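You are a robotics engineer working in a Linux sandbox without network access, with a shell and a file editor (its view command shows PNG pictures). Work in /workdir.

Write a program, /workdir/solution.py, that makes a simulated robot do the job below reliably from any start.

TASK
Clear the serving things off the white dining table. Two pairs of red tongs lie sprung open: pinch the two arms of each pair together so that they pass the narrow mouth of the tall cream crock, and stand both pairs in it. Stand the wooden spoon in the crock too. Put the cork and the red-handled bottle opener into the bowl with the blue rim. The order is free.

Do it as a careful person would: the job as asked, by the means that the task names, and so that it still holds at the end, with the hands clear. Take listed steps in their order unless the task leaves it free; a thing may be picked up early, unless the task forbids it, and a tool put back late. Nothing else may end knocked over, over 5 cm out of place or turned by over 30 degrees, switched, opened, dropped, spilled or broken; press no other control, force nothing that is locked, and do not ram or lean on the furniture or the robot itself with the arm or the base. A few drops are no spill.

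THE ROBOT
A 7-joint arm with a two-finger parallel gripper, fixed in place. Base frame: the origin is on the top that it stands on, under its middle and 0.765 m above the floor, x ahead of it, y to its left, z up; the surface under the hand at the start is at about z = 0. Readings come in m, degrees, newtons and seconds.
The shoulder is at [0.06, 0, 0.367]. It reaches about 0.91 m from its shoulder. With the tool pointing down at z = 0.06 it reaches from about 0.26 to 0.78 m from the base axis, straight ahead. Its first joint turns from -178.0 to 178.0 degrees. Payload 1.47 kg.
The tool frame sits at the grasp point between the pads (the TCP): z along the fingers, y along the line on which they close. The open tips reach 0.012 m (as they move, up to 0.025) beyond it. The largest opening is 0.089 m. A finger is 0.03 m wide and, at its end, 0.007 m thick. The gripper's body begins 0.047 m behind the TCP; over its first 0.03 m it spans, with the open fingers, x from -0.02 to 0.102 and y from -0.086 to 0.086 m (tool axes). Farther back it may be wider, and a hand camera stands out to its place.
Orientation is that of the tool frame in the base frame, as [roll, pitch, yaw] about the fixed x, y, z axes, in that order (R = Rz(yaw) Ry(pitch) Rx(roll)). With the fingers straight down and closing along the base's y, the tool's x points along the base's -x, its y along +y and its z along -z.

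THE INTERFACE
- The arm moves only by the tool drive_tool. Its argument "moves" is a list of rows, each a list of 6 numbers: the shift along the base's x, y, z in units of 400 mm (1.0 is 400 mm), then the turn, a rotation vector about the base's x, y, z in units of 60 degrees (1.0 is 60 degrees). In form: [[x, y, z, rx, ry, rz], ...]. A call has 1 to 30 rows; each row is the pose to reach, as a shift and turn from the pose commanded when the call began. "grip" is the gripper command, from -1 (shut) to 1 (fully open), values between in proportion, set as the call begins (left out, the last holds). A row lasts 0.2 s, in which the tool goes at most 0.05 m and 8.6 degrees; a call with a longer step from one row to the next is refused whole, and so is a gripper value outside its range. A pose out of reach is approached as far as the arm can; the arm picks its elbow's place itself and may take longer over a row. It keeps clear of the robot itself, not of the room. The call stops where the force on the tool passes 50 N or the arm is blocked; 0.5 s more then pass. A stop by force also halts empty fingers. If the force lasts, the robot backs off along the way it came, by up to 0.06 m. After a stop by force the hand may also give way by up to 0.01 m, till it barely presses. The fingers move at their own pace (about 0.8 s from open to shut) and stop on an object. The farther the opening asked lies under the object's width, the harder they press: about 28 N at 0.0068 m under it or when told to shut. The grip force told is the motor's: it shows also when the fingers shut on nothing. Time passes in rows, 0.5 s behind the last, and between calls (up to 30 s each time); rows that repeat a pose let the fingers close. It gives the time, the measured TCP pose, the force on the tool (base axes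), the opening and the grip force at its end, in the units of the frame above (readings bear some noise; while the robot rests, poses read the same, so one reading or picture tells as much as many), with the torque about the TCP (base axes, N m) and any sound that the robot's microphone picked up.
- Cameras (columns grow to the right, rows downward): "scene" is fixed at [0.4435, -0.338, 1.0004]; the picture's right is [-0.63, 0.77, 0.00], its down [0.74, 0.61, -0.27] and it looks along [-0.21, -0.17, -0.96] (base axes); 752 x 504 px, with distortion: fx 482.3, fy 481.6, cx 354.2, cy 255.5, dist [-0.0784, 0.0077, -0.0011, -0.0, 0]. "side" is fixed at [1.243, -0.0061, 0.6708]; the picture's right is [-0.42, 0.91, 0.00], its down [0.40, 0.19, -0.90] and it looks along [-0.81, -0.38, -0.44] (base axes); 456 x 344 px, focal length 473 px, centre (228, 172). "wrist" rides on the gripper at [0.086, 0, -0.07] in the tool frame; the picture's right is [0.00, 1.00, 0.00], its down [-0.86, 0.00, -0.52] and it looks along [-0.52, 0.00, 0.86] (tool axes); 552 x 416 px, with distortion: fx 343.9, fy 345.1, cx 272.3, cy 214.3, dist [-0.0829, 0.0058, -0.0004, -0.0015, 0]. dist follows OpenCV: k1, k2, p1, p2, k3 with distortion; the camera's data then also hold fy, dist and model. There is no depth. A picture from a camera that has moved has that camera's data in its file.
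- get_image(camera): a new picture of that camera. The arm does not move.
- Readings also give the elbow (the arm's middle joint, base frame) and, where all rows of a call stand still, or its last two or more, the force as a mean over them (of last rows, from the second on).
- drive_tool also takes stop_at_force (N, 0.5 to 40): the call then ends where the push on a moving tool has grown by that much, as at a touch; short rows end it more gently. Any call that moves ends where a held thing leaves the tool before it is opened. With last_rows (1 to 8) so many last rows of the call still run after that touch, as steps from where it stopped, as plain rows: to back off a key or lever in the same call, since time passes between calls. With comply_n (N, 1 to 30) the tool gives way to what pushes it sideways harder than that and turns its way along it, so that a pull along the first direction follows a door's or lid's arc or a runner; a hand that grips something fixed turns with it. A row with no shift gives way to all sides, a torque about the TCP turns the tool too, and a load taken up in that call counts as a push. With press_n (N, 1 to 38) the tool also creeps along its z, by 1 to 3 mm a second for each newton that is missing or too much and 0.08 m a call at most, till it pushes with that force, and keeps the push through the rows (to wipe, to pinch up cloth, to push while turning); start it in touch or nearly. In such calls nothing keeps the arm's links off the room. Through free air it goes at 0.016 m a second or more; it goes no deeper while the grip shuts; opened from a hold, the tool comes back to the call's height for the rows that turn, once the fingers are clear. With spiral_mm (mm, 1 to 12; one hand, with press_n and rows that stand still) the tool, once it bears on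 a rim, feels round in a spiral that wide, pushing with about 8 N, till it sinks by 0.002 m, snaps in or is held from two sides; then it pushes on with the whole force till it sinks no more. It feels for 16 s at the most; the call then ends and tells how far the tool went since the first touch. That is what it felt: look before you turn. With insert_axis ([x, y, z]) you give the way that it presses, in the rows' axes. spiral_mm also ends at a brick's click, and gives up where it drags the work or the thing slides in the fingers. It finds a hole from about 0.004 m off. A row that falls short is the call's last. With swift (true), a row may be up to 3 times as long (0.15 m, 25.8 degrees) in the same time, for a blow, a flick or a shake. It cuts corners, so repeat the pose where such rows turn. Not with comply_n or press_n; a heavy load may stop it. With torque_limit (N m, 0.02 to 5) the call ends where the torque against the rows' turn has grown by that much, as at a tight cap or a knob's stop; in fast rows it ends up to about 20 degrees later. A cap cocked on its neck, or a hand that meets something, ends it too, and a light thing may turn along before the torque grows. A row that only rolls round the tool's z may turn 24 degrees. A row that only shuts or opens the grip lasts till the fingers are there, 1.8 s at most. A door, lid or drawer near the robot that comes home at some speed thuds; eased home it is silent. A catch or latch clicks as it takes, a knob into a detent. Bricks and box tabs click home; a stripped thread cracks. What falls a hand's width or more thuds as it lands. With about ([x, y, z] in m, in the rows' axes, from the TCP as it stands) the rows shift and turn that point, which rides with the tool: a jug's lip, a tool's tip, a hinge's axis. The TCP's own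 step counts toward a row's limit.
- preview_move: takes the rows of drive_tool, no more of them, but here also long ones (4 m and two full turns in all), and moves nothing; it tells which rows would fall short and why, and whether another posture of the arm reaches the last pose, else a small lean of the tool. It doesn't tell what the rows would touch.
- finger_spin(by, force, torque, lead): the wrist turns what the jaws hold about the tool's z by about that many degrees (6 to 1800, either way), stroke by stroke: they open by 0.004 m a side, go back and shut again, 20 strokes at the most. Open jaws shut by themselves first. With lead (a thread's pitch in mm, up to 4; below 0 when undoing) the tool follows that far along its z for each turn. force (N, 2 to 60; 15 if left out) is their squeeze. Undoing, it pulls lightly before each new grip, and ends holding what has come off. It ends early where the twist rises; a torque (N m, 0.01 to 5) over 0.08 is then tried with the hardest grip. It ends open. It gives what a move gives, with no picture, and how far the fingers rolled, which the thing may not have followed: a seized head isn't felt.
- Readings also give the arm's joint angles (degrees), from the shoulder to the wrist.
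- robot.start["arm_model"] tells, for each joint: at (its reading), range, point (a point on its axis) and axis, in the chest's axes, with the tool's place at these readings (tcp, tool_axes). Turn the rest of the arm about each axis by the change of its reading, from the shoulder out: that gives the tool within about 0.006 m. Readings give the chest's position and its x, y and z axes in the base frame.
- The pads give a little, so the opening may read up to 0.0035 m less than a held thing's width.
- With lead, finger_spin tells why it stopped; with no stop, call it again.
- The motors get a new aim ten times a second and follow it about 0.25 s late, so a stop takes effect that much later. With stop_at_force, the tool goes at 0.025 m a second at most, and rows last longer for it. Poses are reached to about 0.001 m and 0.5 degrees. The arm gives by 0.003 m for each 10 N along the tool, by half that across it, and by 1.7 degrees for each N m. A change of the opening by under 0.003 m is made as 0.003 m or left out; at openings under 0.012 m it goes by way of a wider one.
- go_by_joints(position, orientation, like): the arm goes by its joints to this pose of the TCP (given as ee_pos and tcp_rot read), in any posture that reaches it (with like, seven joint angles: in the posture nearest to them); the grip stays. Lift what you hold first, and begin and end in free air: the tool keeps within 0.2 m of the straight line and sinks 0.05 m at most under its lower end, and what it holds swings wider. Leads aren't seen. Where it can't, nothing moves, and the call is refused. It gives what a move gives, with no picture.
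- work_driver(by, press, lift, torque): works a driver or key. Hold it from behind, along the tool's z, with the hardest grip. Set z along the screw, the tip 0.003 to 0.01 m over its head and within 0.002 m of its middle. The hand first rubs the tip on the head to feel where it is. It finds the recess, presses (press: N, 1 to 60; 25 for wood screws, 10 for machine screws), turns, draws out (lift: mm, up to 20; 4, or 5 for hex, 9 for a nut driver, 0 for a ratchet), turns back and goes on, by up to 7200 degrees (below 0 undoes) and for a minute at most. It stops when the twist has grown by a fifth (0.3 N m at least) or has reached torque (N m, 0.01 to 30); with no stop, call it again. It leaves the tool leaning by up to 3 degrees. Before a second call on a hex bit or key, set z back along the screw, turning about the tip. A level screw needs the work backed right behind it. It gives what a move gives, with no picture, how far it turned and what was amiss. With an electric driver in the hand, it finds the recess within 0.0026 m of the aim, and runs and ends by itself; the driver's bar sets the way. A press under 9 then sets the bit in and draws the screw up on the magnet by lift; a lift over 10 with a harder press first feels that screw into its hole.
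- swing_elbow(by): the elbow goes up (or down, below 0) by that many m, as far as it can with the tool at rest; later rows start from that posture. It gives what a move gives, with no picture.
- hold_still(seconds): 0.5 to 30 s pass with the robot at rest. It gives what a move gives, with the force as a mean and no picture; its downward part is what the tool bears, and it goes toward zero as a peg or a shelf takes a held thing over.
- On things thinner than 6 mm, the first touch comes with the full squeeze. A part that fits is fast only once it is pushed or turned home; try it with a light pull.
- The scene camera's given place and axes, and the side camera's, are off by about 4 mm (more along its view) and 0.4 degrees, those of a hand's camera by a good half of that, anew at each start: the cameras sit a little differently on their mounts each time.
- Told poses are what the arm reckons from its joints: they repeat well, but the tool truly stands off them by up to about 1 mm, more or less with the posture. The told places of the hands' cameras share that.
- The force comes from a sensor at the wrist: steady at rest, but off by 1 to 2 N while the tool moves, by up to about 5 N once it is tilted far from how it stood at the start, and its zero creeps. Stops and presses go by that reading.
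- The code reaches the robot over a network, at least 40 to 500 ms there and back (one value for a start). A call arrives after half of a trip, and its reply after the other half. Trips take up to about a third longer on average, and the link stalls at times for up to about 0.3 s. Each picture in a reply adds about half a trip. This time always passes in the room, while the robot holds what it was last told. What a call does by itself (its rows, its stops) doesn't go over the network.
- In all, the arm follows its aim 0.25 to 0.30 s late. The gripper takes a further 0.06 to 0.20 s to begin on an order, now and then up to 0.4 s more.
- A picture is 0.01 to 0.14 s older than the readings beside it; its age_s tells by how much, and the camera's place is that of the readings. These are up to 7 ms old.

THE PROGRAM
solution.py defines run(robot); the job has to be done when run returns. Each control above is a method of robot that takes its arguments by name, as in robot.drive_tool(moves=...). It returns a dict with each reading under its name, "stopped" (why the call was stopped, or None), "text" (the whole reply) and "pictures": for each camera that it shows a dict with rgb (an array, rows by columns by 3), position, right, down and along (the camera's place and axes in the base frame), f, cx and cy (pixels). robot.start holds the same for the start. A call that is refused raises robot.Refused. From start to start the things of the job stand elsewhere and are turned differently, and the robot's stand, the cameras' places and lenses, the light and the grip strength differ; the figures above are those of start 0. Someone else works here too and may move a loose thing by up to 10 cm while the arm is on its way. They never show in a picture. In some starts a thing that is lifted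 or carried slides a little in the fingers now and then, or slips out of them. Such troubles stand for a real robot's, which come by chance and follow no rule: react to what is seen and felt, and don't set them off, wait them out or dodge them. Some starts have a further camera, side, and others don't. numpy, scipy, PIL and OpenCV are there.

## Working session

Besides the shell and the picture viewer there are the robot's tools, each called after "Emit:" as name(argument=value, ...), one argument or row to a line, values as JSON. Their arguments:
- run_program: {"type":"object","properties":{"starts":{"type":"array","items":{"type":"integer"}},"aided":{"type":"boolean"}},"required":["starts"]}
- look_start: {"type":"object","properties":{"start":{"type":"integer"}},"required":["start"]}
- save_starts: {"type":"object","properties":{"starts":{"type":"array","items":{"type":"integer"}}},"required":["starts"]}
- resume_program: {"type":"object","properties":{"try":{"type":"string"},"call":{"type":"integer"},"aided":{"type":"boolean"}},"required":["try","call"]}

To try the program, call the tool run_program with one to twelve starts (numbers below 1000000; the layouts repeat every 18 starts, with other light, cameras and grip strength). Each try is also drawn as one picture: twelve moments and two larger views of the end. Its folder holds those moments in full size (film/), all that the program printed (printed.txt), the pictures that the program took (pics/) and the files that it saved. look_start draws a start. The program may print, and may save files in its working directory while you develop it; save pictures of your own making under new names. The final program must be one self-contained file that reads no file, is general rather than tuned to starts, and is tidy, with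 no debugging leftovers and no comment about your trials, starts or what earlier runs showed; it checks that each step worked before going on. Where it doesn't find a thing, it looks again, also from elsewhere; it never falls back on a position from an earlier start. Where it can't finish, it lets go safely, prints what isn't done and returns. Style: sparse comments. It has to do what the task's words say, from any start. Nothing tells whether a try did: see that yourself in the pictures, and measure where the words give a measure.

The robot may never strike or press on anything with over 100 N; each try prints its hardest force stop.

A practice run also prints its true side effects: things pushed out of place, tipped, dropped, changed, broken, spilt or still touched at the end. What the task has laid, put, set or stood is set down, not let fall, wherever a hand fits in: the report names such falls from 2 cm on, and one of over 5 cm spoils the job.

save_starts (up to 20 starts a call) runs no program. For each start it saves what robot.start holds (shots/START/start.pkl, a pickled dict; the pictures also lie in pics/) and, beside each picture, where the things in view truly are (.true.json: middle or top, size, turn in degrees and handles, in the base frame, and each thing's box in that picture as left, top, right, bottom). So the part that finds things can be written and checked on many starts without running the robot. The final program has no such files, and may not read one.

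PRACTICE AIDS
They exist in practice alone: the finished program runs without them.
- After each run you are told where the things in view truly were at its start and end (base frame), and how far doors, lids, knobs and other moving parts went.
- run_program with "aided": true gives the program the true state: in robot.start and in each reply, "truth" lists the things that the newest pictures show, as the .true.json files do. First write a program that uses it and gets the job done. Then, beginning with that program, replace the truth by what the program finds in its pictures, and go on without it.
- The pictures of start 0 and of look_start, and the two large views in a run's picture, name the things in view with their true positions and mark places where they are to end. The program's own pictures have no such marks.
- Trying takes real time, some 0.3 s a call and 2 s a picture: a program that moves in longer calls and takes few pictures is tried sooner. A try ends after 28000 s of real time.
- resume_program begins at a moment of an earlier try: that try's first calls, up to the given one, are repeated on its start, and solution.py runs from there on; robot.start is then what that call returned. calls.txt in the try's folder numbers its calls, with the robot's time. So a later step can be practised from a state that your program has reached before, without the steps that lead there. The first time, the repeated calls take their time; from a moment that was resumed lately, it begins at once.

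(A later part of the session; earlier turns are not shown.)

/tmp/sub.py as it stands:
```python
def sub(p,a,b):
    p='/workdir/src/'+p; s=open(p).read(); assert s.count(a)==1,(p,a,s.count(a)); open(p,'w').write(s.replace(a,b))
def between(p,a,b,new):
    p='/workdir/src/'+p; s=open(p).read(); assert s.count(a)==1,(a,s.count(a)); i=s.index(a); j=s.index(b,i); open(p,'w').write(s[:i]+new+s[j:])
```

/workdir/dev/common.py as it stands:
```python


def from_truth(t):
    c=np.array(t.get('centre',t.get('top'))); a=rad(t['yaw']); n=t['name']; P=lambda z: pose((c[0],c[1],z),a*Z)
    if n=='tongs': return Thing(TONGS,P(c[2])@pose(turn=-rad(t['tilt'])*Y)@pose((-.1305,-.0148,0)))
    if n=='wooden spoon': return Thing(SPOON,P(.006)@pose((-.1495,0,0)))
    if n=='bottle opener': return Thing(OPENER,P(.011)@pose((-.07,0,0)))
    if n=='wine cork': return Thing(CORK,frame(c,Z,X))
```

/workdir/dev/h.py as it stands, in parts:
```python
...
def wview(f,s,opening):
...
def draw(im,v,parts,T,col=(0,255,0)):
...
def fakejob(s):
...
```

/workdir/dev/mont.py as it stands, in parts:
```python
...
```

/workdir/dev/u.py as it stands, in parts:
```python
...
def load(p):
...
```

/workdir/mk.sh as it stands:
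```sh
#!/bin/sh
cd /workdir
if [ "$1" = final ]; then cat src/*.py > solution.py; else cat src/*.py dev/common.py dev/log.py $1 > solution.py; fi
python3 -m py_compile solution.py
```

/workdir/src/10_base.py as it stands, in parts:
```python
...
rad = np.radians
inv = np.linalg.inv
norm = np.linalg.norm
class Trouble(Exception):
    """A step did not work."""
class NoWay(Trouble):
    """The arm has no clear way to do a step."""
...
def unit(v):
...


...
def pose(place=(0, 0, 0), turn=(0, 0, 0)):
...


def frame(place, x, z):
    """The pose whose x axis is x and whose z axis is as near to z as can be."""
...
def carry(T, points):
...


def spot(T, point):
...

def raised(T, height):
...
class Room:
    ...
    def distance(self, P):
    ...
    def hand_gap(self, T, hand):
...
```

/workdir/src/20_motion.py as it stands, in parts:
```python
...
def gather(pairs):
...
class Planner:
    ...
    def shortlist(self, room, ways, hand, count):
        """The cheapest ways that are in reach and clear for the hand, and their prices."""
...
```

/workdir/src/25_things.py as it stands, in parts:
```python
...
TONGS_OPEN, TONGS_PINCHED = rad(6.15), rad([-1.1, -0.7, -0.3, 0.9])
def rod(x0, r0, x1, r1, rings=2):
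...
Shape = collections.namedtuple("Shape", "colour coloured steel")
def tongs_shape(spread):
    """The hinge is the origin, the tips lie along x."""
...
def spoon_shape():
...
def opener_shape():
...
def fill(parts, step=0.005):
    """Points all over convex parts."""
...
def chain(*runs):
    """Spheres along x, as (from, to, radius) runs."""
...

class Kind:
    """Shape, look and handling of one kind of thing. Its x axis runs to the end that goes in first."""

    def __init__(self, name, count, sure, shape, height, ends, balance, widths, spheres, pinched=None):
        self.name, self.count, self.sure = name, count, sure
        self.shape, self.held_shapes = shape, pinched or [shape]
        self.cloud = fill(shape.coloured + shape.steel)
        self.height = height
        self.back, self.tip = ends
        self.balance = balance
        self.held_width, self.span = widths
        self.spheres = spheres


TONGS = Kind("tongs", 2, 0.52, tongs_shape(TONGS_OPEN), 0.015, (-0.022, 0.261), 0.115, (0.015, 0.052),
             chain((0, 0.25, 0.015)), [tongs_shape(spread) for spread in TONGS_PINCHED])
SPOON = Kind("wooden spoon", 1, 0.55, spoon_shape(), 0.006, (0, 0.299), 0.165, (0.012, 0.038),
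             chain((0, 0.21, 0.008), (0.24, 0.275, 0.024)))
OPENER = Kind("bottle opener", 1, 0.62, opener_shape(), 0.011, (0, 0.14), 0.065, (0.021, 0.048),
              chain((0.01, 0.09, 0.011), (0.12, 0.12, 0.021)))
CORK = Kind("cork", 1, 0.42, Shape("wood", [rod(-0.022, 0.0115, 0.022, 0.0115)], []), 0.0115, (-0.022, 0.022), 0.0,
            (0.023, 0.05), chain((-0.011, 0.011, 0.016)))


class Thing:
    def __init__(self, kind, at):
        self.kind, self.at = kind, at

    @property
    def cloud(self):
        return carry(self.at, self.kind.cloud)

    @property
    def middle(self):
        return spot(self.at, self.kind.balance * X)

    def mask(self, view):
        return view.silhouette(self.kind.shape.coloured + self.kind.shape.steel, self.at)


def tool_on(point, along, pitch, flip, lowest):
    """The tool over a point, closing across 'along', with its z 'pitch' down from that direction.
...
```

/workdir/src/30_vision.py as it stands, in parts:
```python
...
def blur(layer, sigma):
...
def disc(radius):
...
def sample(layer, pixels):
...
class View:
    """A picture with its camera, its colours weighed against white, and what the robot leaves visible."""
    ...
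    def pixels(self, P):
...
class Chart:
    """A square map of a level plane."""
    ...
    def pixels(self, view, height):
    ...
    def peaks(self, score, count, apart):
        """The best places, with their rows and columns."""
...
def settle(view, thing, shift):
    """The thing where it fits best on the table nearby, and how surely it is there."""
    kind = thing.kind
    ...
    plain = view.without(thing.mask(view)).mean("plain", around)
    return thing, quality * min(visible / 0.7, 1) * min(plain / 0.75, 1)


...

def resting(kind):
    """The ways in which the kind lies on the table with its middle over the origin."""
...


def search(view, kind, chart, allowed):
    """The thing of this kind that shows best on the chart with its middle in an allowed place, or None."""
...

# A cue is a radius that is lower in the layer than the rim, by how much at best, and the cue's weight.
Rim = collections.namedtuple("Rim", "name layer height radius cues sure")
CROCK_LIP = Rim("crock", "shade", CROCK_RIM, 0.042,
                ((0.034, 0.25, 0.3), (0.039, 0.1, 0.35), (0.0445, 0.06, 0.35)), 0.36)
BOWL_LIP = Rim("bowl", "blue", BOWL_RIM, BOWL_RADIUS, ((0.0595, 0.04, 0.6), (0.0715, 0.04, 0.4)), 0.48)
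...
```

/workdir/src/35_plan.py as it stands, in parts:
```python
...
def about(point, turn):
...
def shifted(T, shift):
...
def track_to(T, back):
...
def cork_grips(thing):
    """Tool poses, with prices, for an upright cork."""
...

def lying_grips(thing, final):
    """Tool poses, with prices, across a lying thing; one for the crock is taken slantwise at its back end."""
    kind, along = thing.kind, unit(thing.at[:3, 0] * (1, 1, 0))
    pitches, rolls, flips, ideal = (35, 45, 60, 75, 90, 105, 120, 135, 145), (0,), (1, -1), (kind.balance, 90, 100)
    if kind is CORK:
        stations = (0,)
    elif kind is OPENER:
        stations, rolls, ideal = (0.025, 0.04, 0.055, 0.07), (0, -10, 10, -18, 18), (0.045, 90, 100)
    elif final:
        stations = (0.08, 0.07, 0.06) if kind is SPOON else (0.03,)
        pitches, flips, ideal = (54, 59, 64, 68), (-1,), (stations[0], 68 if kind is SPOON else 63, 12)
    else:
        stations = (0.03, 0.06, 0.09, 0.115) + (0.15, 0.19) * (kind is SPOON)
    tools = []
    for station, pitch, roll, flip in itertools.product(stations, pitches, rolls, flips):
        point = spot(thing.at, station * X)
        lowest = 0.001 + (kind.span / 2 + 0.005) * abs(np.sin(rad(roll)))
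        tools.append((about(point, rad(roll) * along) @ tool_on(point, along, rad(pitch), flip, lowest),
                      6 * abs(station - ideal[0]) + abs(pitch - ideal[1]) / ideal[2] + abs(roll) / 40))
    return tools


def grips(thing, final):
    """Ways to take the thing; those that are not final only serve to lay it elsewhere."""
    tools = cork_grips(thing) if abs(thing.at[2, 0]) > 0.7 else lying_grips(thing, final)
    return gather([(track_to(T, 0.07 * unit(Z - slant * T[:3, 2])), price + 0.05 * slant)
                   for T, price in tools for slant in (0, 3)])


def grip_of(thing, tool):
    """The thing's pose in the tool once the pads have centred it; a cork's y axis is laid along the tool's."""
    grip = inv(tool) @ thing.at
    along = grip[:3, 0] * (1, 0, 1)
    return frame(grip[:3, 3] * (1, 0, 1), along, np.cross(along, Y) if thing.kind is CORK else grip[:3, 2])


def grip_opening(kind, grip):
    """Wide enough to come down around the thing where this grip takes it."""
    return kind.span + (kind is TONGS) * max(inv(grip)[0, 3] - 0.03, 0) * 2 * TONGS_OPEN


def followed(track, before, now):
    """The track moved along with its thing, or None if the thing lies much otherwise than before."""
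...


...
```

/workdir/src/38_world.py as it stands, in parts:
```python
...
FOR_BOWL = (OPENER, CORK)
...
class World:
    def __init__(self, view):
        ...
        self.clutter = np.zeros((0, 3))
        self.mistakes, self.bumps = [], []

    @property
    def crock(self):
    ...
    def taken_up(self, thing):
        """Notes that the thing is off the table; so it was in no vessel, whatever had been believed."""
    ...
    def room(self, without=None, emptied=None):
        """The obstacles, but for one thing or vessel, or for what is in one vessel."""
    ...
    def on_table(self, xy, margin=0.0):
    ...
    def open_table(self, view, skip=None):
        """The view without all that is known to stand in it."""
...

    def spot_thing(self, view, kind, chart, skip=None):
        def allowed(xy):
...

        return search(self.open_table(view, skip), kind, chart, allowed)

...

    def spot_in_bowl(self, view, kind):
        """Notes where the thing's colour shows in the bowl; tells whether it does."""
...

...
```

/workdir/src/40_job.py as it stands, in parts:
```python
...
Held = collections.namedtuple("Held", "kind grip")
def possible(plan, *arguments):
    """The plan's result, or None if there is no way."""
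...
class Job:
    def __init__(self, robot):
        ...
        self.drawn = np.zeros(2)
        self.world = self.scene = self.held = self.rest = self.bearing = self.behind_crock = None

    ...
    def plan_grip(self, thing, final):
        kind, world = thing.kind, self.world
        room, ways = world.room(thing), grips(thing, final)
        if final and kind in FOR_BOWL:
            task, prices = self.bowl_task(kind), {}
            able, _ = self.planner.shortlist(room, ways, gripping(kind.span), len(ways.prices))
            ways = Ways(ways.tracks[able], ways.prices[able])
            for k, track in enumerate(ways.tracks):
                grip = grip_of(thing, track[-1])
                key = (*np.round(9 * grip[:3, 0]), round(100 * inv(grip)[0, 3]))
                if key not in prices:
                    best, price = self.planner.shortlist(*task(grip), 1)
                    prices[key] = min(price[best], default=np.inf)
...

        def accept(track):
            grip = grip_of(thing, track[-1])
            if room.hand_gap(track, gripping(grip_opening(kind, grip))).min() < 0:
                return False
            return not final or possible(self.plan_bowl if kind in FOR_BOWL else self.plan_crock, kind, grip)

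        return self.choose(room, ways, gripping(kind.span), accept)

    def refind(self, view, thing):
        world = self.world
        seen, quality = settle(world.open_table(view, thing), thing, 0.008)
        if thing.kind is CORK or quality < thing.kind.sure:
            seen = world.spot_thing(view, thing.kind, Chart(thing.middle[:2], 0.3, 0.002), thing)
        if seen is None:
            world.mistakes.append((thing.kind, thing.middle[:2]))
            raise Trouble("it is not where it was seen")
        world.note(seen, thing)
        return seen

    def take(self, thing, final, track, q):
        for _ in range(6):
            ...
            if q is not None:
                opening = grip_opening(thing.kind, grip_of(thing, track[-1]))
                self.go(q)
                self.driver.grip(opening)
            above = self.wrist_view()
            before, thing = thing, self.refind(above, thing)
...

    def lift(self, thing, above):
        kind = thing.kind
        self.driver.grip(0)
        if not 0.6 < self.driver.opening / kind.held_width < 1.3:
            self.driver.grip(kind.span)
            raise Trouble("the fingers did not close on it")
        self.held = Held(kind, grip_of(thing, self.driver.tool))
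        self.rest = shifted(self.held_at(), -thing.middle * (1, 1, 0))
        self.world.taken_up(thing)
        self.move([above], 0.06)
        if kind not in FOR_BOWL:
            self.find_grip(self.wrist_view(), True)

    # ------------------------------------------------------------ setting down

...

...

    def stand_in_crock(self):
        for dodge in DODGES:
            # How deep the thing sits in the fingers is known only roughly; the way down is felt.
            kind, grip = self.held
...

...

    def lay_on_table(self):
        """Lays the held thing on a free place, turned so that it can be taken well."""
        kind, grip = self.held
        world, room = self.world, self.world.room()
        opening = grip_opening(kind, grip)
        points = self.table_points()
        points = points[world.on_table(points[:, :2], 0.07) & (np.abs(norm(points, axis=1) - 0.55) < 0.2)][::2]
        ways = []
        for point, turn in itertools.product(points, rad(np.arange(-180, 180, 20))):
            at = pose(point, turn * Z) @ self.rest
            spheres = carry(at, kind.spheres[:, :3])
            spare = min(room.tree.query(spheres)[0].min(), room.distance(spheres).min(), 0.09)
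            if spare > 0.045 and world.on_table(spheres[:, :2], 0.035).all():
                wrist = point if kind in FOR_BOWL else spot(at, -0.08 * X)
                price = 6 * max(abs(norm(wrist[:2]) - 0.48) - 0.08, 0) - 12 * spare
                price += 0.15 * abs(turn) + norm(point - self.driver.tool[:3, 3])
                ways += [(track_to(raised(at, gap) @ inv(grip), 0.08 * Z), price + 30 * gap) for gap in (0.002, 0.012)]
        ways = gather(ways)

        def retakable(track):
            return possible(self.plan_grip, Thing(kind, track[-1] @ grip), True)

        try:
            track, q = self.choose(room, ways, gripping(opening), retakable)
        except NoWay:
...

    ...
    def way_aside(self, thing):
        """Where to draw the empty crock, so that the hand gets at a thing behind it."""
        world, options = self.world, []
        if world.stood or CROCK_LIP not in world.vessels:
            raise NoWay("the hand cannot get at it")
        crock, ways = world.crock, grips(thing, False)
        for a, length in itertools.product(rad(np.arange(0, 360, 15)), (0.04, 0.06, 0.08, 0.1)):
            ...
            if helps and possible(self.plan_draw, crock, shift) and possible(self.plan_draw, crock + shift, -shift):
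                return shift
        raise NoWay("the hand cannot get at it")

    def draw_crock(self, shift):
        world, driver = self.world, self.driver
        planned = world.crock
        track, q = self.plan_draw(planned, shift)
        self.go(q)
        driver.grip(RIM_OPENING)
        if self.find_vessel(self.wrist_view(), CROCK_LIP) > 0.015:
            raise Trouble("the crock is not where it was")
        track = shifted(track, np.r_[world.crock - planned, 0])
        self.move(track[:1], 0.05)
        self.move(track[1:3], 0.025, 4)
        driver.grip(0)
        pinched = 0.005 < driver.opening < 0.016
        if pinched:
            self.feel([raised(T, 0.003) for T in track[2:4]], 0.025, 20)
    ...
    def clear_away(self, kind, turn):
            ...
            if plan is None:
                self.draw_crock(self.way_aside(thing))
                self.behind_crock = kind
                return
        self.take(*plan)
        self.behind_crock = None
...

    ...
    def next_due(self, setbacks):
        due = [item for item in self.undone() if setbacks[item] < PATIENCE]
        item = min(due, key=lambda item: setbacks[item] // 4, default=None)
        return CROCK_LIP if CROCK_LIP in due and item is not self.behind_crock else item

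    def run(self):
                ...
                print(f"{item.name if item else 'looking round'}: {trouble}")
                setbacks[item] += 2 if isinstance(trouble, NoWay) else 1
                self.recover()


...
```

View /workdir/v/p.jpg

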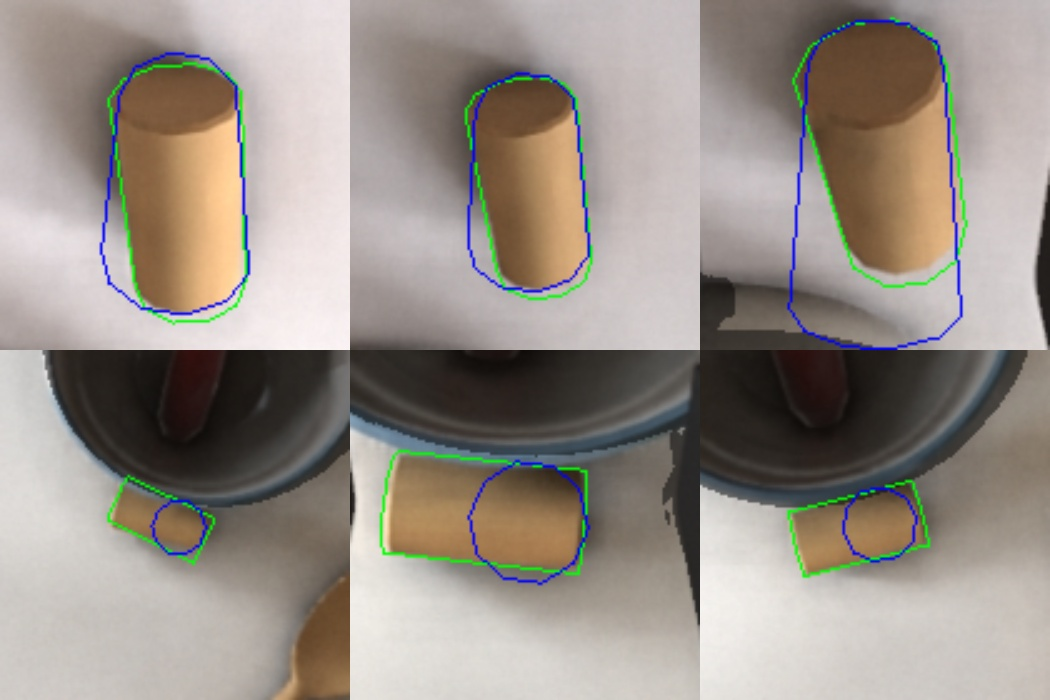

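```bash
cd /workdir; cp -r src /tmp/src_v2; cat > /tmp/e2.py <<'E'
exec(open('/tmp/sub.py').read())
# ---- things
between('25_things.py','class Kind:','class Thing:','''class Kind:
    """Shape, look and handling of one kind of thing. Its x axis runs to the end that goes in first.

    Its rests are the poses in which it stays on a table, the usual one first."""

    def __init__(self, name, count, sure, shape, rests, ends, balance, widths, spheres, pinched=None):
        self.name, self.count, self.sure = name, count, sure
        self.shape, self.held_shapes = shape, pinched or [shape]
        self.cloud = fill(shape.coloured + shape.steel)
        self.rests = [rest @ pose(-balance * X) for rest in rests]
        self.back, self.tip = ends
        self.balance = balance
        self.held_width, self.span = widths
        self.spheres = spheres


TONGS = Kind("tongs", 2, 0.52, tongs_shape(TONGS_OPEN),
             [pose(0.015 * Z), frame(0.021 * Z, X + TONGS_OPEN * Z, -Y)], (-0.022, 0.261), 0.115, (0.015, 0.052),
             chain((0, 0.25, 0.015)), [tongs_shape(spread) for spread in TONGS_PINCHED])
SPOON = Kind("wooden spoon", 1, 0.55, spoon_shape(), [pose(0.006 * Z)], (0, 0.299), 0.165, (0.012, 0.038),
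             chain((0, 0.21, 0.008), (0.24, 0.275, 0.024)))
OPENER = Kind("bottle opener", 1, 0.62, opener_shape(), [pose(0.011 * Z)], (0, 0.14), 0.065, (0.021, 0.048),
              chain((0.01, 0.09, 0.011), (0.12, 0.12, 0.021)))
CORK = Kind("cork", 1, 0.42, Shape("wood", [rod(-0.022, 0.0115, 0.022, 0.0115)], []),
            [frame(0.022 * Z, Z, X), pose(0.0115 * Z)], (-0.022, 0.022), 0.0, (0.023, 0.05),
            chain((-0.011, 0.011, 0.016)))


''')
sub('25_things.py','''    def mask(self, view):
''','''    @property
    def on_edge(self):
        """Whether these are tongs that lie on one arm, with the other above it."""
        return self.kind is TONGS and abs(self.at[2, 2]) < 0.5

    def mask(self, view):
''')
# ---- vision
sub('30_vision.py','''    """The thing where it fits best on the table nearby, and how surely it is there."""''',
'''    """The thing where it fits best on the table nearby, how well it fits there, and how freely it shows."""''')
sub('30_vision.py','''    return thing, quality * min(visible / 0.7, 1) * min(plain / 0.75, 1)
''','''    return thing, quality, min(visible / 0.7, 1) * min(plain / 0.75, 1)
''')
between('30_vision.py','def resting(kind):','# A cue is','''def search(view, kind, rest, chart, allowed):
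    """The places on the chart where a thing seems to rest in this way, each with how surely it is there."""
    height = min(spot(rest, kind.balance * X)[2], 0.015)
    layer = blur(sample(view.layers[kind.shape.colour] * view.seen, chart.pixels(view, height)), 0.8)
    half = int((max(kind.tip - kind.balance, kind.balance - kind.back) + 0.03) / chart.cell)
    poses = [pose(turn=rad(a) * Z) @ rest for a in (range(0, 180, 20) if kind is CORK else range(0, 360, 5))]
    scores = np.empty((len(poses), *layer.shape), np.int8)
    for k, T in enumerate(poses):
        inside = np.zeros((2 * half + 1,) * 2, np.uint8)
        for part in kind.shape.coloured:
            corners = np.round((carry(T, part)[:, :2] / chart.cell + half) * 8).astype(np.int32)
            cv2.fillConvexPoly(inside, cv2.convexHull(corners), 1, shift=3)
        band = cv2.dilate(inside, disc(0.024 / chart.cell)) - cv2.dilate(inside, disc(0.01 / chart.cell))
        scores[k] = 80 * cv2.filter2D(layer, -1, np.float32(inside / inside.sum() - 1.5 * band / band.sum()))
    score = np.where(allowed(chart.xy), scores.max(0) / 80, -1)
    for xy, (row, column) in chart.peaks(score, 4, 0.03):
        if score[row, column] > 0.15:
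            guess = Thing(kind, pose((*xy, 0)) @ poses[scores[:, row, column].argmax()])
            thing, quality, free = settle(view, guess, 0.007)
            if allowed(thing.middle[:2]):
                yield thing, quality * free


''')
# ---- world
sub('38_world.py','''        self.mistakes, self.bumps = [], []
''','''        self.mistakes, self.bumps, self.upset = [], [], set()
''')
between('38_world.py','''        return search(self.open_table(view, skip), kind, chart, allowed)''','    def spot_in_bowl','''        # A kind is expected in its usual rest until a step with it has gone wrong.
        view, doubt = self.open_table(view, skip), -0.02 if kind in self.upset else 0.06
        rests = kind.rests if kind in self.upset or kind is CORK else kind.rests[:1]
        finds = [(thing, quality - doubt * rank) for rank, rest in enumerate(rests)
                 for thing, quality in search(view, kind, rest, chart, allowed)]
        return max([(None, kind.sure), *finds], key=lambda find: find[1])[0]

    def note(self, thing, former=None):
        self.loose = [other for other in self.loose if other is not former] + [thing]
        if former is None:
            self.clutter = self.clutter[cKDTree(thing.cloud[:, :2]).query(self.clutter[:, :2])[0] > 0.025]

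''')
# ---- plan
between('35_plan.py','def lying_grips(thing, final):','def followed(','''def lying_grips(thing, final):
    """Tool poses, with prices, across a lying thing; one for the crock is taken slantwise at its back end."""
    kind, along, floor = thing.kind, unit(thing.at[:3, 0] * (1, 1, 0)), 0.001
    pitches, rolls, flips, ideal = (35, 45, 60, 75, 90, 105, 120, 135, 145), (0,), (1, -1), (kind.balance, 90, 100)
    if kind is CORK:
        stations, along = (0,), along if final else np.cross(Z, along)
    elif kind is OPENER:
        stations, rolls, ideal = (0.025, 0.04, 0.055, 0.07), (0, -10, 10, -18, 18), (0.045, 90, 100)
    elif thing.on_edge:
        stations, floor = () if final else (0.06, 0.09, 0.115), 0.01
    elif final:
        stations = (0.08, 0.07, 0.06) if kind is SPOON else (0.03,)
        pitches, flips, ideal = (54, 59, 64, 68), (-1,), (stations[0], 68 if kind is SPOON else 63, 12)
    else:
        stations = (0.03, 0.06, 0.09, 0.115) + (0.15, 0.19) * (kind is SPOON)
    tools = []
    for station, pitch, roll, flip in itertools.product(stations, pitches, rolls, flips):
        point = spot(thing.at, station * X) + (floor - 0.001) * Z
        lowest = floor + (kind.span / 2 + 0.005) * abs(np.sin(rad(roll)))
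        tools.append((about(point, rad(roll) * along) @ tool_on(point, along, rad(pitch), flip, lowest),
                      6 * abs(station - ideal[0]) + abs(pitch - ideal[1]) / ideal[2] + abs(roll) / 40))
    return tools


def grips(thing, final):
    """Ways to take the thing; those that are not final only serve to lay it elsewhere."""
    tools = cork_grips(thing) if abs(thing.at[2, 0]) > 0.7 else lying_grips(thing, final)
    return gather([(track_to(T, 0.07 * unit(Z - slant * T[:3, 2])), price + 0.05 * slant)
                   for T, price in tools for slant in (0, 3)])


def grip_of(thing, tool):
    """The thing's pose in the tool once the pads have centred it; a cork's y axis is laid along the tool's."""
    grip = inv(tool) @ thing.at
    place, along = grip[:3, 3] * (1, 0, 1), grip[:3, 0] * (1, 0, 1)
    if norm(along) < 0.5:
        return frame(place, Y, X)
    return frame(place, along, np.cross(along, Y) if thing.kind is CORK else grip[:3, 2])


def widths(kind, grip):
    """The thing's width in this grip, and an opening wide enough to come down around it."""
    if kind is CORK and abs(grip[1, 0]) > 0.7:
        return 0.044, 0.066
    if kind is TONGS and abs(grip[1, 2]) > 0.7:
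        return 0.018, 0.038
    return kind.held_width, kind.span + (kind is TONGS) * max(inv(grip)[0, 3] - 0.03, 0) * 2 * TONGS_OPEN


''')
# ---- job
sub('40_job.py','''        room, ways = world.room(thing), grips(thing, final)
        if final and kind in FOR_BOWL:
''','''        room, ways = world.room(thing), grips(thing, final)
        if not len(ways.prices):
            raise NoWay("it cannot be taken as it lies")

        def hand_for(track):
            return gripping(widths(kind, grip_of(thing, track[-1]))[1])

        hand = hand_for(ways.tracks[0])
        if final and kind in FOR_BOWL:
''')
sub('40_job.py','self.planner.shortlist(room, ways, gripping(kind.span), len(ways.prices))','self.planner.shortlist(room, ways, hand, len(ways.prices))')
between('40_job.py','''        def accept(track):
            grip = grip_of''','''    def take(self''','''        def accept(track):
            onward = self.plan_bowl if kind in FOR_BOWL else self.plan_crock
            return (room.hand_gap(track, hand_for(track)).min() >= 0
                    and (not final or possible(onward, kind, grip_of(thing, track[-1]))))

        return self.choose(room, ways, hand, accept)

    def refind(self, view, thing):
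        world, kind = self.world, thing.kind
        seen, quality, free = settle(world.open_table(view, thing), thing, 0.008)
        if kind is CORK or quality * free < kind.sure:
            in_part = seen if quality > 0.8 * kind.sure and free > 0.3 else None
            seen = world.spot_thing(view, kind, Chart(thing.middle[:2], 0.3, 0.002), thing) or in_part
        if seen is None:
            world.mistakes.append((kind, thing.middle[:2]))
            raise Trouble("it is not where it was seen")
        world.note(seen, thing)
        return seen

''')
sub('40_job.py','opening = grip_opening(thing.kind, grip_of(thing, track[-1]))','opening = widths(thing.kind, grip_of(thing, track[-1]))[1]')
between('40_job.py','    def lift(self','    # ------------------------------------------------------------ setting down','''    def lift(self, thing, above):
        kind, grip = thing.kind, grip_of(thing, self.driver.tool)
        width, opening = widths(kind, grip)
        self.driver.grip(0)
        if not 0.6 < self.driver.opening / width < 1.3:
            self.driver.grip(opening)
            raise Trouble("the fingers did not close on it")
        self.held = Held(kind, grip)
        self.as_taken = Thing(kind, shifted(self.held_at(), -thing.middle * (1, 1, 0))), grip
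        self.world.taken_up(thing)
        self.move([above], 0.06)

''')
sub('40_job.py','''    def stand_in_crock(self):
''','''    def stand_in_crock(self):
        self.find_grip(self.wrist_view(), True)
''')
sub('40_job.py','self.held = self.rest = self.bearing','self.held = self.as_taken = self.bearing')
between('40_job.py','    def lay_on_table(self):','        ways = gather(ways)\n','''    def lay_on_table(self):
        """Lays the held thing on a free place, turned so that it can be taken well.

        If it has sagged in the fingers, the table levels it; tongs taken on edge are tilted to sink flat."""
        (thing, grip), world, room = self.as_taken, self.world, self.world.room()
        kind, opening = thing.kind, widths(thing.kind, grip)[1]
        sag = max(-spot(thing.at @ inv(grip) @ self.held.grip, kind.tip * X)[2], 0)
        tilts = [about(0.012 * Z, rad(a) * unit(thing.at[:3, 0] * (1, 1, 0))) for a in (45, -45)]
        points = self.table_points()
        points = points[world.on_table(points[:, :2], 0.07) & (np.abs(norm(points, axis=1) - 0.55) < 0.2)][::2]
        ways = []
        for point, turn, tilt in itertools.product(points, rad(np.arange(-180, 180, 20)),
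                                                   tilts if thing.on_edge else [np.eye(4)]):
            motion = pose(point, turn * Z) @ tilt
            at = motion @ thing.at
            spheres = carry(at, kind.spheres[:, :3])
            spare = min(room.tree.query(spheres)[0].min(), room.distance(spheres).min(), 0.09)
            if spare > 0.045 and world.on_table(spheres[:, :2], 0.035).all():
                wrist = point if kind in FOR_BOWL else spot(at, -0.08 * X)
                price = 6 * max(abs(norm(wrist[:2]) - 0.48) - 0.08, 0) - 12 * spare
                price += 0.15 * abs(turn) + norm(point - self.driver.tool[:3, 3])
                ways += [(track_to(raised(at, gap) @ inv(grip), (0.08 + sag) * motion[:3, 2]), price + 30 * gap)
                         for gap in (0.002, 0.012)]
''')
sub('40_job.py','''        self.go(q)
        self.set_down(track[-1], 0.015)
''','''        self.go(q)
        self.set_down(track[-1], 0.015)
''')
sub('40_job.py','''                setbacks[item] += 2 if isinstance(trouble, NoWay) else 1
''','''                setbacks[item] += 2 if isinstance(trouble, NoWay) else 1
                self.world.upset.add(item)
''')
E
python3 /tmp/e2.py; grep -n 'grip_opening\|\.height\|self\.rest\b\|settle(' src/*.py dev/log.py dev/common.py dev/h.py
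```

```text
src/30_vision.py:191:def settle(view, thing, shift):
src/30_vision.py:273:            thing, quality, free = settle(view, guess, 0.007)
src/30_vision.py:291:        pixels = chart.pixels(view, rim.height)
src/40_job.py:172:        view = known is not None and possible(self.peer_at, np.r_[known, rim.height], distances)
src/40_job.py:249:        seen, quality, free = settle(world.open_table(view, thing), thing, 0.008)
```

```bash
cd /workdir; cat > /tmp/e3.py <<'E'
exec(open('/tmp/sub.py').read())
sub('40_job.py','''            return possible(self.plan_grip, Thing(kind, track[-1] @ grip), True)
''','''            at = track[-1] @ grip
            return possible(self.plan_grip, Thing(kind, frame(at[:3, 3], at[:3, 0], Z) if thing.on_edge else at), True)
''')
sub('40_job.py','''        """Where to draw the empty crock, so that the hand gets at a thing behind it."""
        world, options = self.world, []
        if world.stood or CROCK_LIP not in world.vessels:
            raise NoWay("the hand cannot get at it")
''','''        """Where to draw the empty crock so that the hand gets at a thing behind it, or None."""
        world, options = self.world, []
        if world.stood or CROCK_LIP not in world.vessels:
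            return None
''')
sub('40_job.py','''                return shift
        raise NoWay("the hand cannot get at it")
''','''                return shift
        return None

    def make_room(self, thing):
        """Draws the crock away from the thing, or else lays a close neighbour elsewhere."""
        shift = self.way_aside(thing)
        if shift is not None:
            self.behind_crock = thing.kind
            return self.draw_crock(shift)
        for other in self.world.loose:
            close = other is not thing and cKDTree(thing.cloud).query(other.cloud)[0].min() < 0.03
            plan = close and possible(self.plan_grip, other, False)
            if plan:
                self.take(other, False, *plan)
                return self.lay_on_table()
        raise NoWay("the hand cannot get at it")
''')
sub('40_job.py','''                self.draw_crock(self.way_aside(thing))
                self.behind_crock = kind
                return
''','''                return self.make_room(thing)
''')
sub('40_job.py','''        item = min(due, key=''','''        # The spoon's bowl does not pass tongs that stand in the crock.
        due = [item for item in due if item is not TONGS or SPOON not in due]
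        item = min(due, key=''')
E
python3 /tmp/e3.py; cat > /tmp/r5.py <<'E'
import sys; sys.path.insert(0,'/workdir/dev')
exec(open('/workdir/dev/h.py').read())
def P(run,n):
    fs=[f for f in sorted(glob.glob(f'/workdir/runs/{run}/pics/*.png'),key=lambda f:int(f.split('/')[-1].split('_')[0])) if '/000_' not in f]
    return fs[n-1]
j=fakejob(116%18); w=j.world; w.loose=[]; w.vessels={CROCK_LIP:np.array((.42,-.6)),BOWL_LIP:np.array((.219,-.814))}; w.stood=[SPOON,TONGS]; w.upset={TONGS}
ims=[]
for n in (75,76,77,78,79,80,81,82):
    f=P('027_start116',n)
    if 'scene' in f:
        p=load(f); v=View(p,np.zeros((0,3)),np.zeros(0),False); im=p['rgb'][...,::-1].copy()
    else: v,tool,im=wview(f,116,.088)
    t0=time.time(); t=w.spot_thing(v,TONGS,w.chart)
    print(n,f[-12:],round(time.time()-t0,1),t and (t.middle,t.on_edge,np.degrees(np.arctan2(t.at[1,0],t.at[0,0])).round(),np.round(settle(w.open_table(v),t,.004)[1:],2)))
    if t:
        draw(im,v,TONGS.shape.coloured,t.at); x,y=v.pixels(t.middle).astype(int); im=cv2.copyMakeBorder(im,120,120,120,120,0); ims.append(cv2.resize(im[y:y+240,x:x+240],None,fx=2,fy=2))
cv2.imwrite('/workdir/v/p.jpg',np.hstack(ims[:3]))
def th(kind,m,yaw): return Thing(kind,pose(m,rad(yaw)*Z)@pose(-kind.balance*X))
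for s,n,op,bo,cr in [(118,n,.05,(.148,-.742),(.41,-.6)) for n in (18,19,20)]+[(125,n,o,(.182,-.781),(.52,-.66)) for n,o in ((18,.088),(19,.05),(21,.088))]:
    j=fakejob(s%18); w=j.world; w.loose=[x for x in w.loose if x.kind is SPOON]; w.vessels={CROCK_LIP:np.array(cr),BOWL_LIP:np.array(bo)}
    v,tool,im=wview(P(f'027_start{s}',n),s,op)
    for w.upset in (set(),{CORK}):
        t=w.spot_thing(v,CORK,Chart(np.array((.42,-.47) if s==118 else (.2,-.7)),.3,.002)); print(s,n,bool(w.upset),t.middle)
E
python3 /tmp/r5.py
```

```text
75 17_scene.png 1.9 (array([ 0.3148, -0.4907,  0.021 ]), np.True_, np.float64(-84.0), array([0.49, 1.  ]))
76 22_wrist.png 1.9 (array([ 0.3189, -0.5368,  0.021 ]), np.True_, np.float64(91.0), array([0.94, 1.  ]))
77 25_wrist.png 1.9 (array([ 0.3177, -0.5365,  0.021 ]), np.True_, np.float64(91.0), array([0.92, 1.  ]))
78 30_wrist.png 1.3 None
79 35_wrist.png 1.9 (array([ 0.3201, -0.5331,  0.021 ]), np.True_, np.float64(91.0), array([0.92, 0.88], dtype=float32))
80 42_wrist.png 2.1 (array([ 0.3176, -0.5335,  0.021 ]), np.True_, np.float64(91.0), array([0.89, 1.  ]))
81 45_wrist.png 2.1 None
82 49_wrist.png 1.4 None
118 18 False [ 0.4162 -0.4594  0.022 ]
118 18 True [ 0.4206 -0.4717  0.0115]
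118 19 False [ 0.4174 -0.4608  0.022 ]
118 19 True [ 0.4203 -0.4722  0.0115]
118 20 False [ 0.4205 -0.4707  0.0115]
118 20 True [ 0.4205 -0.4707  0.0115]
125 18 False [ 0.205  -0.7059  0.0115]
125 18 True [ 0.205  -0.7059  0.0115]
125 19 False [ 0.2032 -0.7086  0.0115]
125 19 True [ 0.2032 -0.7086  0.0115]
125 21 False [ 0.2048 -0.7081  0.0115]
125 21 True [ 0.2048 -0.7081  0.0115]
```

View /workdir/v/p.jpg

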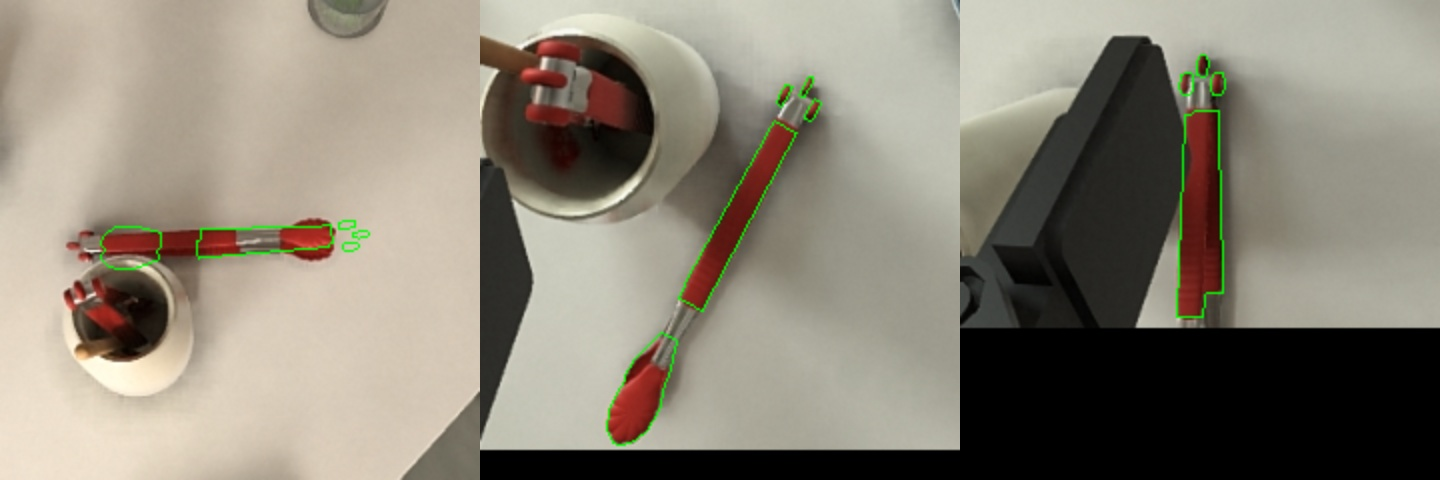

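```bash
cd /workdir; cat > /tmp/e4.py <<'E'
exec(open('/tmp/sub.py').read())
sub('40_job.py','''        if kind is CORK or quality * free < kind.sure:
            in_part = seen if quality > 0.8 * kind.sure and free > 0.3 else None
            seen = world.spot_thing(view, kind, Chart(thing.middle[:2], 0.3, 0.002), thing) or in_part
''','''        if kind is CORK or thing.on_edge or quality * free < kind.sure:
            seen = (world.spot_thing(view, kind, Chart(thing.middle[:2], 0.3, 0.002), thing, quality * free - 0.03)
                    or (seen if quality > 0.8 * kind.sure and free > 0.3 else None))
''')
sub('38_world.py','def spot_thing(self, view, kind, chart, skip=None):','def spot_thing(self, view, kind, chart, skip=None, to_beat=0):')
sub('38_world.py','[(None, kind.sure), *finds]','[(None, max(kind.sure, to_beat)), *finds]')
E
python3 /tmp/e4.py; grep -n -B2 -A12 'slipped' runs/027_start116/log.txt | tail -40 | cut -c1-150 | sed 's/  */ /g' | tail -16; grep -n '' runs/027_start116/calls.txt | sed -n '1,3p;318,345p' | cut -c1-90; sed -n '78,88p' runs/027_start125/calls.txt | cut -c1-90
cat > /tmp/exp2.py <<'E'


def prepare():
    oi=World.__init__
    def init(w,v):
        oi(w,v); w.stood=[SPOON,TONGS]; w.upset={TONGS}
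    World.__init__=init
    oj=Job.run
    def r(j): j.bearing=rad(-75); oj(j)
    Job.run=r
E
grep ' insert ' runs/027_start116/log.txt | head -3; ./mk.sh /tmp/exp2.py
```

```text
381- 616.3 c316 drive_tool grip p [ 0.34 -0.4423 0.3593] w 0.0 F [0.0, 0.1, 0.3]
382: 618.3 c316 !! go Trouble it slipped out of the fingers
383: 618.3 c316 !! stand_in_crock Trouble it slipped out of the fingers
384: 618.3 c316 !! clear_away Trouble it slipped out of the fingers
385- 618.3 c316 recover
386- 618.3 c316 withdraw
387- 621.8 c318 -> go [-30. -35. 0. 125. 0. 90. 12.] off[-0. 0. 0. 0. 0. -0. 0.] 
388- 621.8 c319 pic 60 scene
389- 621.8 c319 -> spot_vessel crock True e[ 0. -1.] 
390- 621.8 c319 -> spot_vessel bowl True e[1. 2.] 
391- 621.8 c319 -> spot_in_bowl bottle opener True 
392- 621.8 c319 -> spot_in_bowl cork True 
393- 621.8 c319 -> survey lost [] stood ['wooden spoon'] laid ['bottle opener', 'cork'] clutter 190 | ton e(-5,-4,0d) cpu3
394- 621.8 c319 clear_away tongs 1
395- 621.8 c319 take tongs@[ 0.2873 -0.3827 0.015 ] yaw-152.8 el0.0 True . .
396- 628.5 c320 -> go [-32. 29. -7. 120. -28. 46. -43.] off[ 3. 1. -3. -0. 2. -0. -1.] 
1:1 2.6 s drive_tool
2:2 2.7 s get_image
3:3 5.8 s drive_tool
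318:318 621.8 s get_image
319:319 628.5 s drive_tool
320:320 630.2 s drive_tool
321:321 630.3 s get_image
322:322 632.3 s drive_tool
323:323 634.7 s drive_tool
324:324 634.8 s get_image
325:325 637.2 s drive_tool
326:326 639.2 s drive_tool
327:327 639.2 s get_image
328:328 643.0 s go_by_joints
329:329 645.5 s go_by_joints
330:330 645.6 s get_image
331:331 650.3 s drive_tool
332:332 653.9 s drive_tool
333:333 653.9 s get_image
334:334 659.1 s drive_tool
335:335 663.9 s drive_tool
336:336 666.9 s drive_tool
337:337 670.8 s drive_tool
338:338 670.9 s get_image
339:339 673.0 s drive_tool
340:340 676.0 s drive_tool
341:341 680.2 s drive_tool
342:342 680.3 s get_image
343:343 686.4 s drive_tool
344:344 688.2 s drive_tool
345:345 688.3 s get_image
78 170.8 s go_by_joints
79 172.7 s drive_tool
80 174.3 s hold_still
81 176.4 s drive_tool
82 177.9 s go_by_joints
83 179.4 s go_by_joints
84 180.7 s go_by_joints
85 182.0 s go_by_joints
86 182.1 s get_image
87 189.4 s drive_tool
88 191.7 s drive_tool
 554.2 c289   insert -1.2891 .
 578.2 c297   -> insert True clr -0.0039 
 645.5 c331   insert -1.2891 .
```

Emit:
resume_program(
  try="027_start116",
  call=345,
  aided=true,
)

```text
start 116: the program ran to its end; ended at 792 s after 55 calls; force stops 0; side effects: none; picture: runs/028_start116/film.png
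truly, at the start (base frame, m): wine cork middle [0.494, -0.482, 0.022], turned 85.0 degrees; breakfast bowl middle [0.219, -0.813, 0.033], turned 135.0 degrees; bottle opener middle [0.064, -0.601, 0.012], turned 135.0 degrees; wooden spoon middle [0.219, -0.615, 0.008], turned -135.0 degrees; crock top [0.414, -0.59, 0.005], turned -129.0 degrees; tongs middle [0.446, -0.381, 0.013], turned -135.0 degrees; tongs middle [0.285, -0.399, 0.015], turned -153.0 degrees; tied bouquet middle [0.028, -0.368, 0.214], turned 135.0 degrees; glass vase middle [0.028, -0.368, 0.118], turned 135.0 degrees
truly, at the end (base frame, m): wine cork middle [0.223, -0.784, 0.039], turned 10.0 degrees; breakfast bowl middle [0.219, -0.814, 0.033], turned 134.0 degrees; bottle opener middle [0.249, -0.805, 0.051], turned -144.0 degrees; wooden spoon middle [0.441, -0.604, 0.153], turned 154.0 degrees; tongs middle [0.329, -0.575, 0.015], turned 82.0 degrees; tongs middle [0.401, -0.602, 0.141], turned 91.0 degrees; tied bouquet middle [0.028, -0.368, 0.214], turned 135.0 degrees
truly, parts that move: remote channel button slides from 0 (shut) to 2 (open) mm: -0 at the start, -0 to -0 on the way, -0 at the end; remote power button slides from 0 (shut) to 2 (open) mm: -0 at the start, -0 to -0 on the way, -0 at the end
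tongs: the hand cannot get at it
tongs: the hand cannot get at it
tongs: the hand cannot get at it
tongs: the hand cannot get at it
tongs: the hand cannot get at it
Not done: tongs
```

```bash
cd /workdir; sed 's/  */ /g' runs/028_start116/log.txt | grep -v -E 'spot_in_bowl|spot_vessel' | cut -c1-150 | head -60
```

```text
 690.0 c2 pic 1 scene
 694.1 c3 -> go [-60. -35. 0. 125. 0. 90. -13.] off[ 9. -0. -6. -0. -4. 0. 4.] 
 694.1 c4 pic 2 scene
 694.1 c4 -> survey lost [] stood ['wooden spoon', 'tongs'] laid ['bottle opener', 'cork'] clutter 178 cpu2
 694.1 c4 align_cameras
 694.1 c4 peer_at [ 0.4182 -0.5954 0.2 ] .
 700.0 c5 -> go [-58. 11. -1. 102. -1. 34. 2.] off[ 9. 0. -10. -0. 3. 0. -2.] 
 700.0 c6 drive_tool grip p [ 0.3963 -0.5584 0.4147] w 0.0888 F [0.1, 0.4, 0.1]
 701.2 c7 pic 3 wrist
 701.2 c7 peer_at [ 0.2198 -0.8129 0.065 ] .
 704.4 c8 -> go [-69. 47. -12. 70. 1. 31. 15.] off[ 3. 0. -5. 0. 6. -0. -3.] 
 704.4 c9 drive_tool grip p [ 0.219 -0.7691 0.2798] w 0.0888 F [0.4, 0.3, -0.2]
 705.7 c10 pic 4 wrist
 705.7 c10 -> align_cameras [0.0011 0.0003 0. ] 
 711.8 c14 -> go [-60. -35. 0. 125. 0. 90. 11.] off[-0. -0. 0. 0. 0. -0. 0.] 
 711.8 c15 pic 5 scene
 711.8 c15 -> survey lost [] stood ['wooden spoon', 'tongs'] laid ['bottle opener', 'cork'] clutter 190 cpu2
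 711.8 c15 clear_away tongs 0
 711.8 c15 look_for tongs
 711.8 c15 sweep .
 711.8 c15 peer_at [ 0.3564 -0.6802 0. ] .
 718.5 c16 -> go [-63. 19. -6. 91. 10. 37. -14.] off[ 2. 0. -2. -1. 1. 1. -1.] 
 718.5 c17 drive_tool grip p [ 0.3309 -0.6367 0.4145] w 0.0888 F [-0.2, 0.3, 0.1]
 719.7 c18 pic 6 wrist
 719.7 c18 peer_at [ 0.3418 -0.5868 0.015 ] .
 723.3 c19 -> go [-57. 2. -9. 115. 6. 31. -10.] off[-0. -0. 0. 0. 0. -0. -0.] 
 723.3 c20 drive_tool grip p [ 0.3165 -0.544 0.4098] w 0.0888 F [-0.1, 0.4, 0.1]
 724.5 c21 pic 7 wrist
 724.5 c21 -> refind tongs@[ 0.3421 -0.5861 0.015 ] yaw82.2 el0.0 e(1,6,0d) 
 724.5 c21 way_aside tongs@[ 0.3421 -0.5861 0.015 ] yaw82.2 el0.0
 724.5 c21 !! clear_away NoWay the hand cannot get at it
 724.5 c21 recover
 724.5 c21 withdraw
 727.8 c22 -> go [-60. -35. 0. 125. 0. 90. -10.] off[ 1. 0. -1. -0. -1. 0. 1.] 
 727.8 c23 pic 8 scene
 727.8 c23 -> survey lost [] stood ['wooden spoon', 'tongs'] laid ['bottle opener', 'cork'] clutter 189 cpu2
 727.8 c23 clear_away tongs 2
 727.8 c23 look_for tongs
 727.8 c23 sweep .
 727.8 c23 peer_at [ 0.3564 -0.6802 0. ] .
 733.8 c24 -> go [-66. 19. -3. 91. 8. 37. -13.] off[ 5. 0. -6. -0. 4. 0. -3.] 
 733.8 c25 drive_tool grip p [ 0.3309 -0.6364 0.4141] w 0.0888 F [-0.1, 0.3, 0.2]
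 735.0 c26 pic 9 wrist
 735.0 c26 peer_at [ 0.3416 -0.5869 0.015 ] .
 739.3 c27 -> go [-68. 2. 3. 115. 5. 31. -9.] off[ 13. 0. -13. -0. 1. 0. -0.] 
 739.3 c28 drive_tool grip p [ 0.3161 -0.5453 0.4102] w 0.0888 F [-0.1, 0.2, 0.3]
 740.5 c29 pic 10 wrist
 740.5 c29 -> refind tongs@[ 0.3419 -0.5862 0.015 ] yaw82.2 el0.0 e(0,6,0d) 
 740.5 c29 way_aside tongs@[ 0.3419 -0.5862 0.015 ] yaw82.2 el0.0
 740.5 c29 !! clear_away NoWay the hand cannot get at it
 740.5 c29 recover
 740.5 c29 withdraw
 743.8 c30 -> go [-60. -35. 0. 125. 0. 90. -10.] off[ 3. -0. -2. 0. -1. -0. 2.] 
 743.8 c31 pic 11 scene
 743.8 c31 -> survey lost [] stood ['wooden spoon', 'tongs'] laid ['bottle opener', 'cork'] clutter 190 cpu2
 743.8 c31 clear_away tongs 4
 743.8 c31 look_for tongs
 743.8 c31 sweep .
 743.8 c31 peer_at [ 0.3564 -0.6802 0. ] .
 749.9 c32 -> go [-60. 19. -9. 91. 12. 37. -15.] off[-1. 0. 1. -1. -1. 1. 0.] 
```

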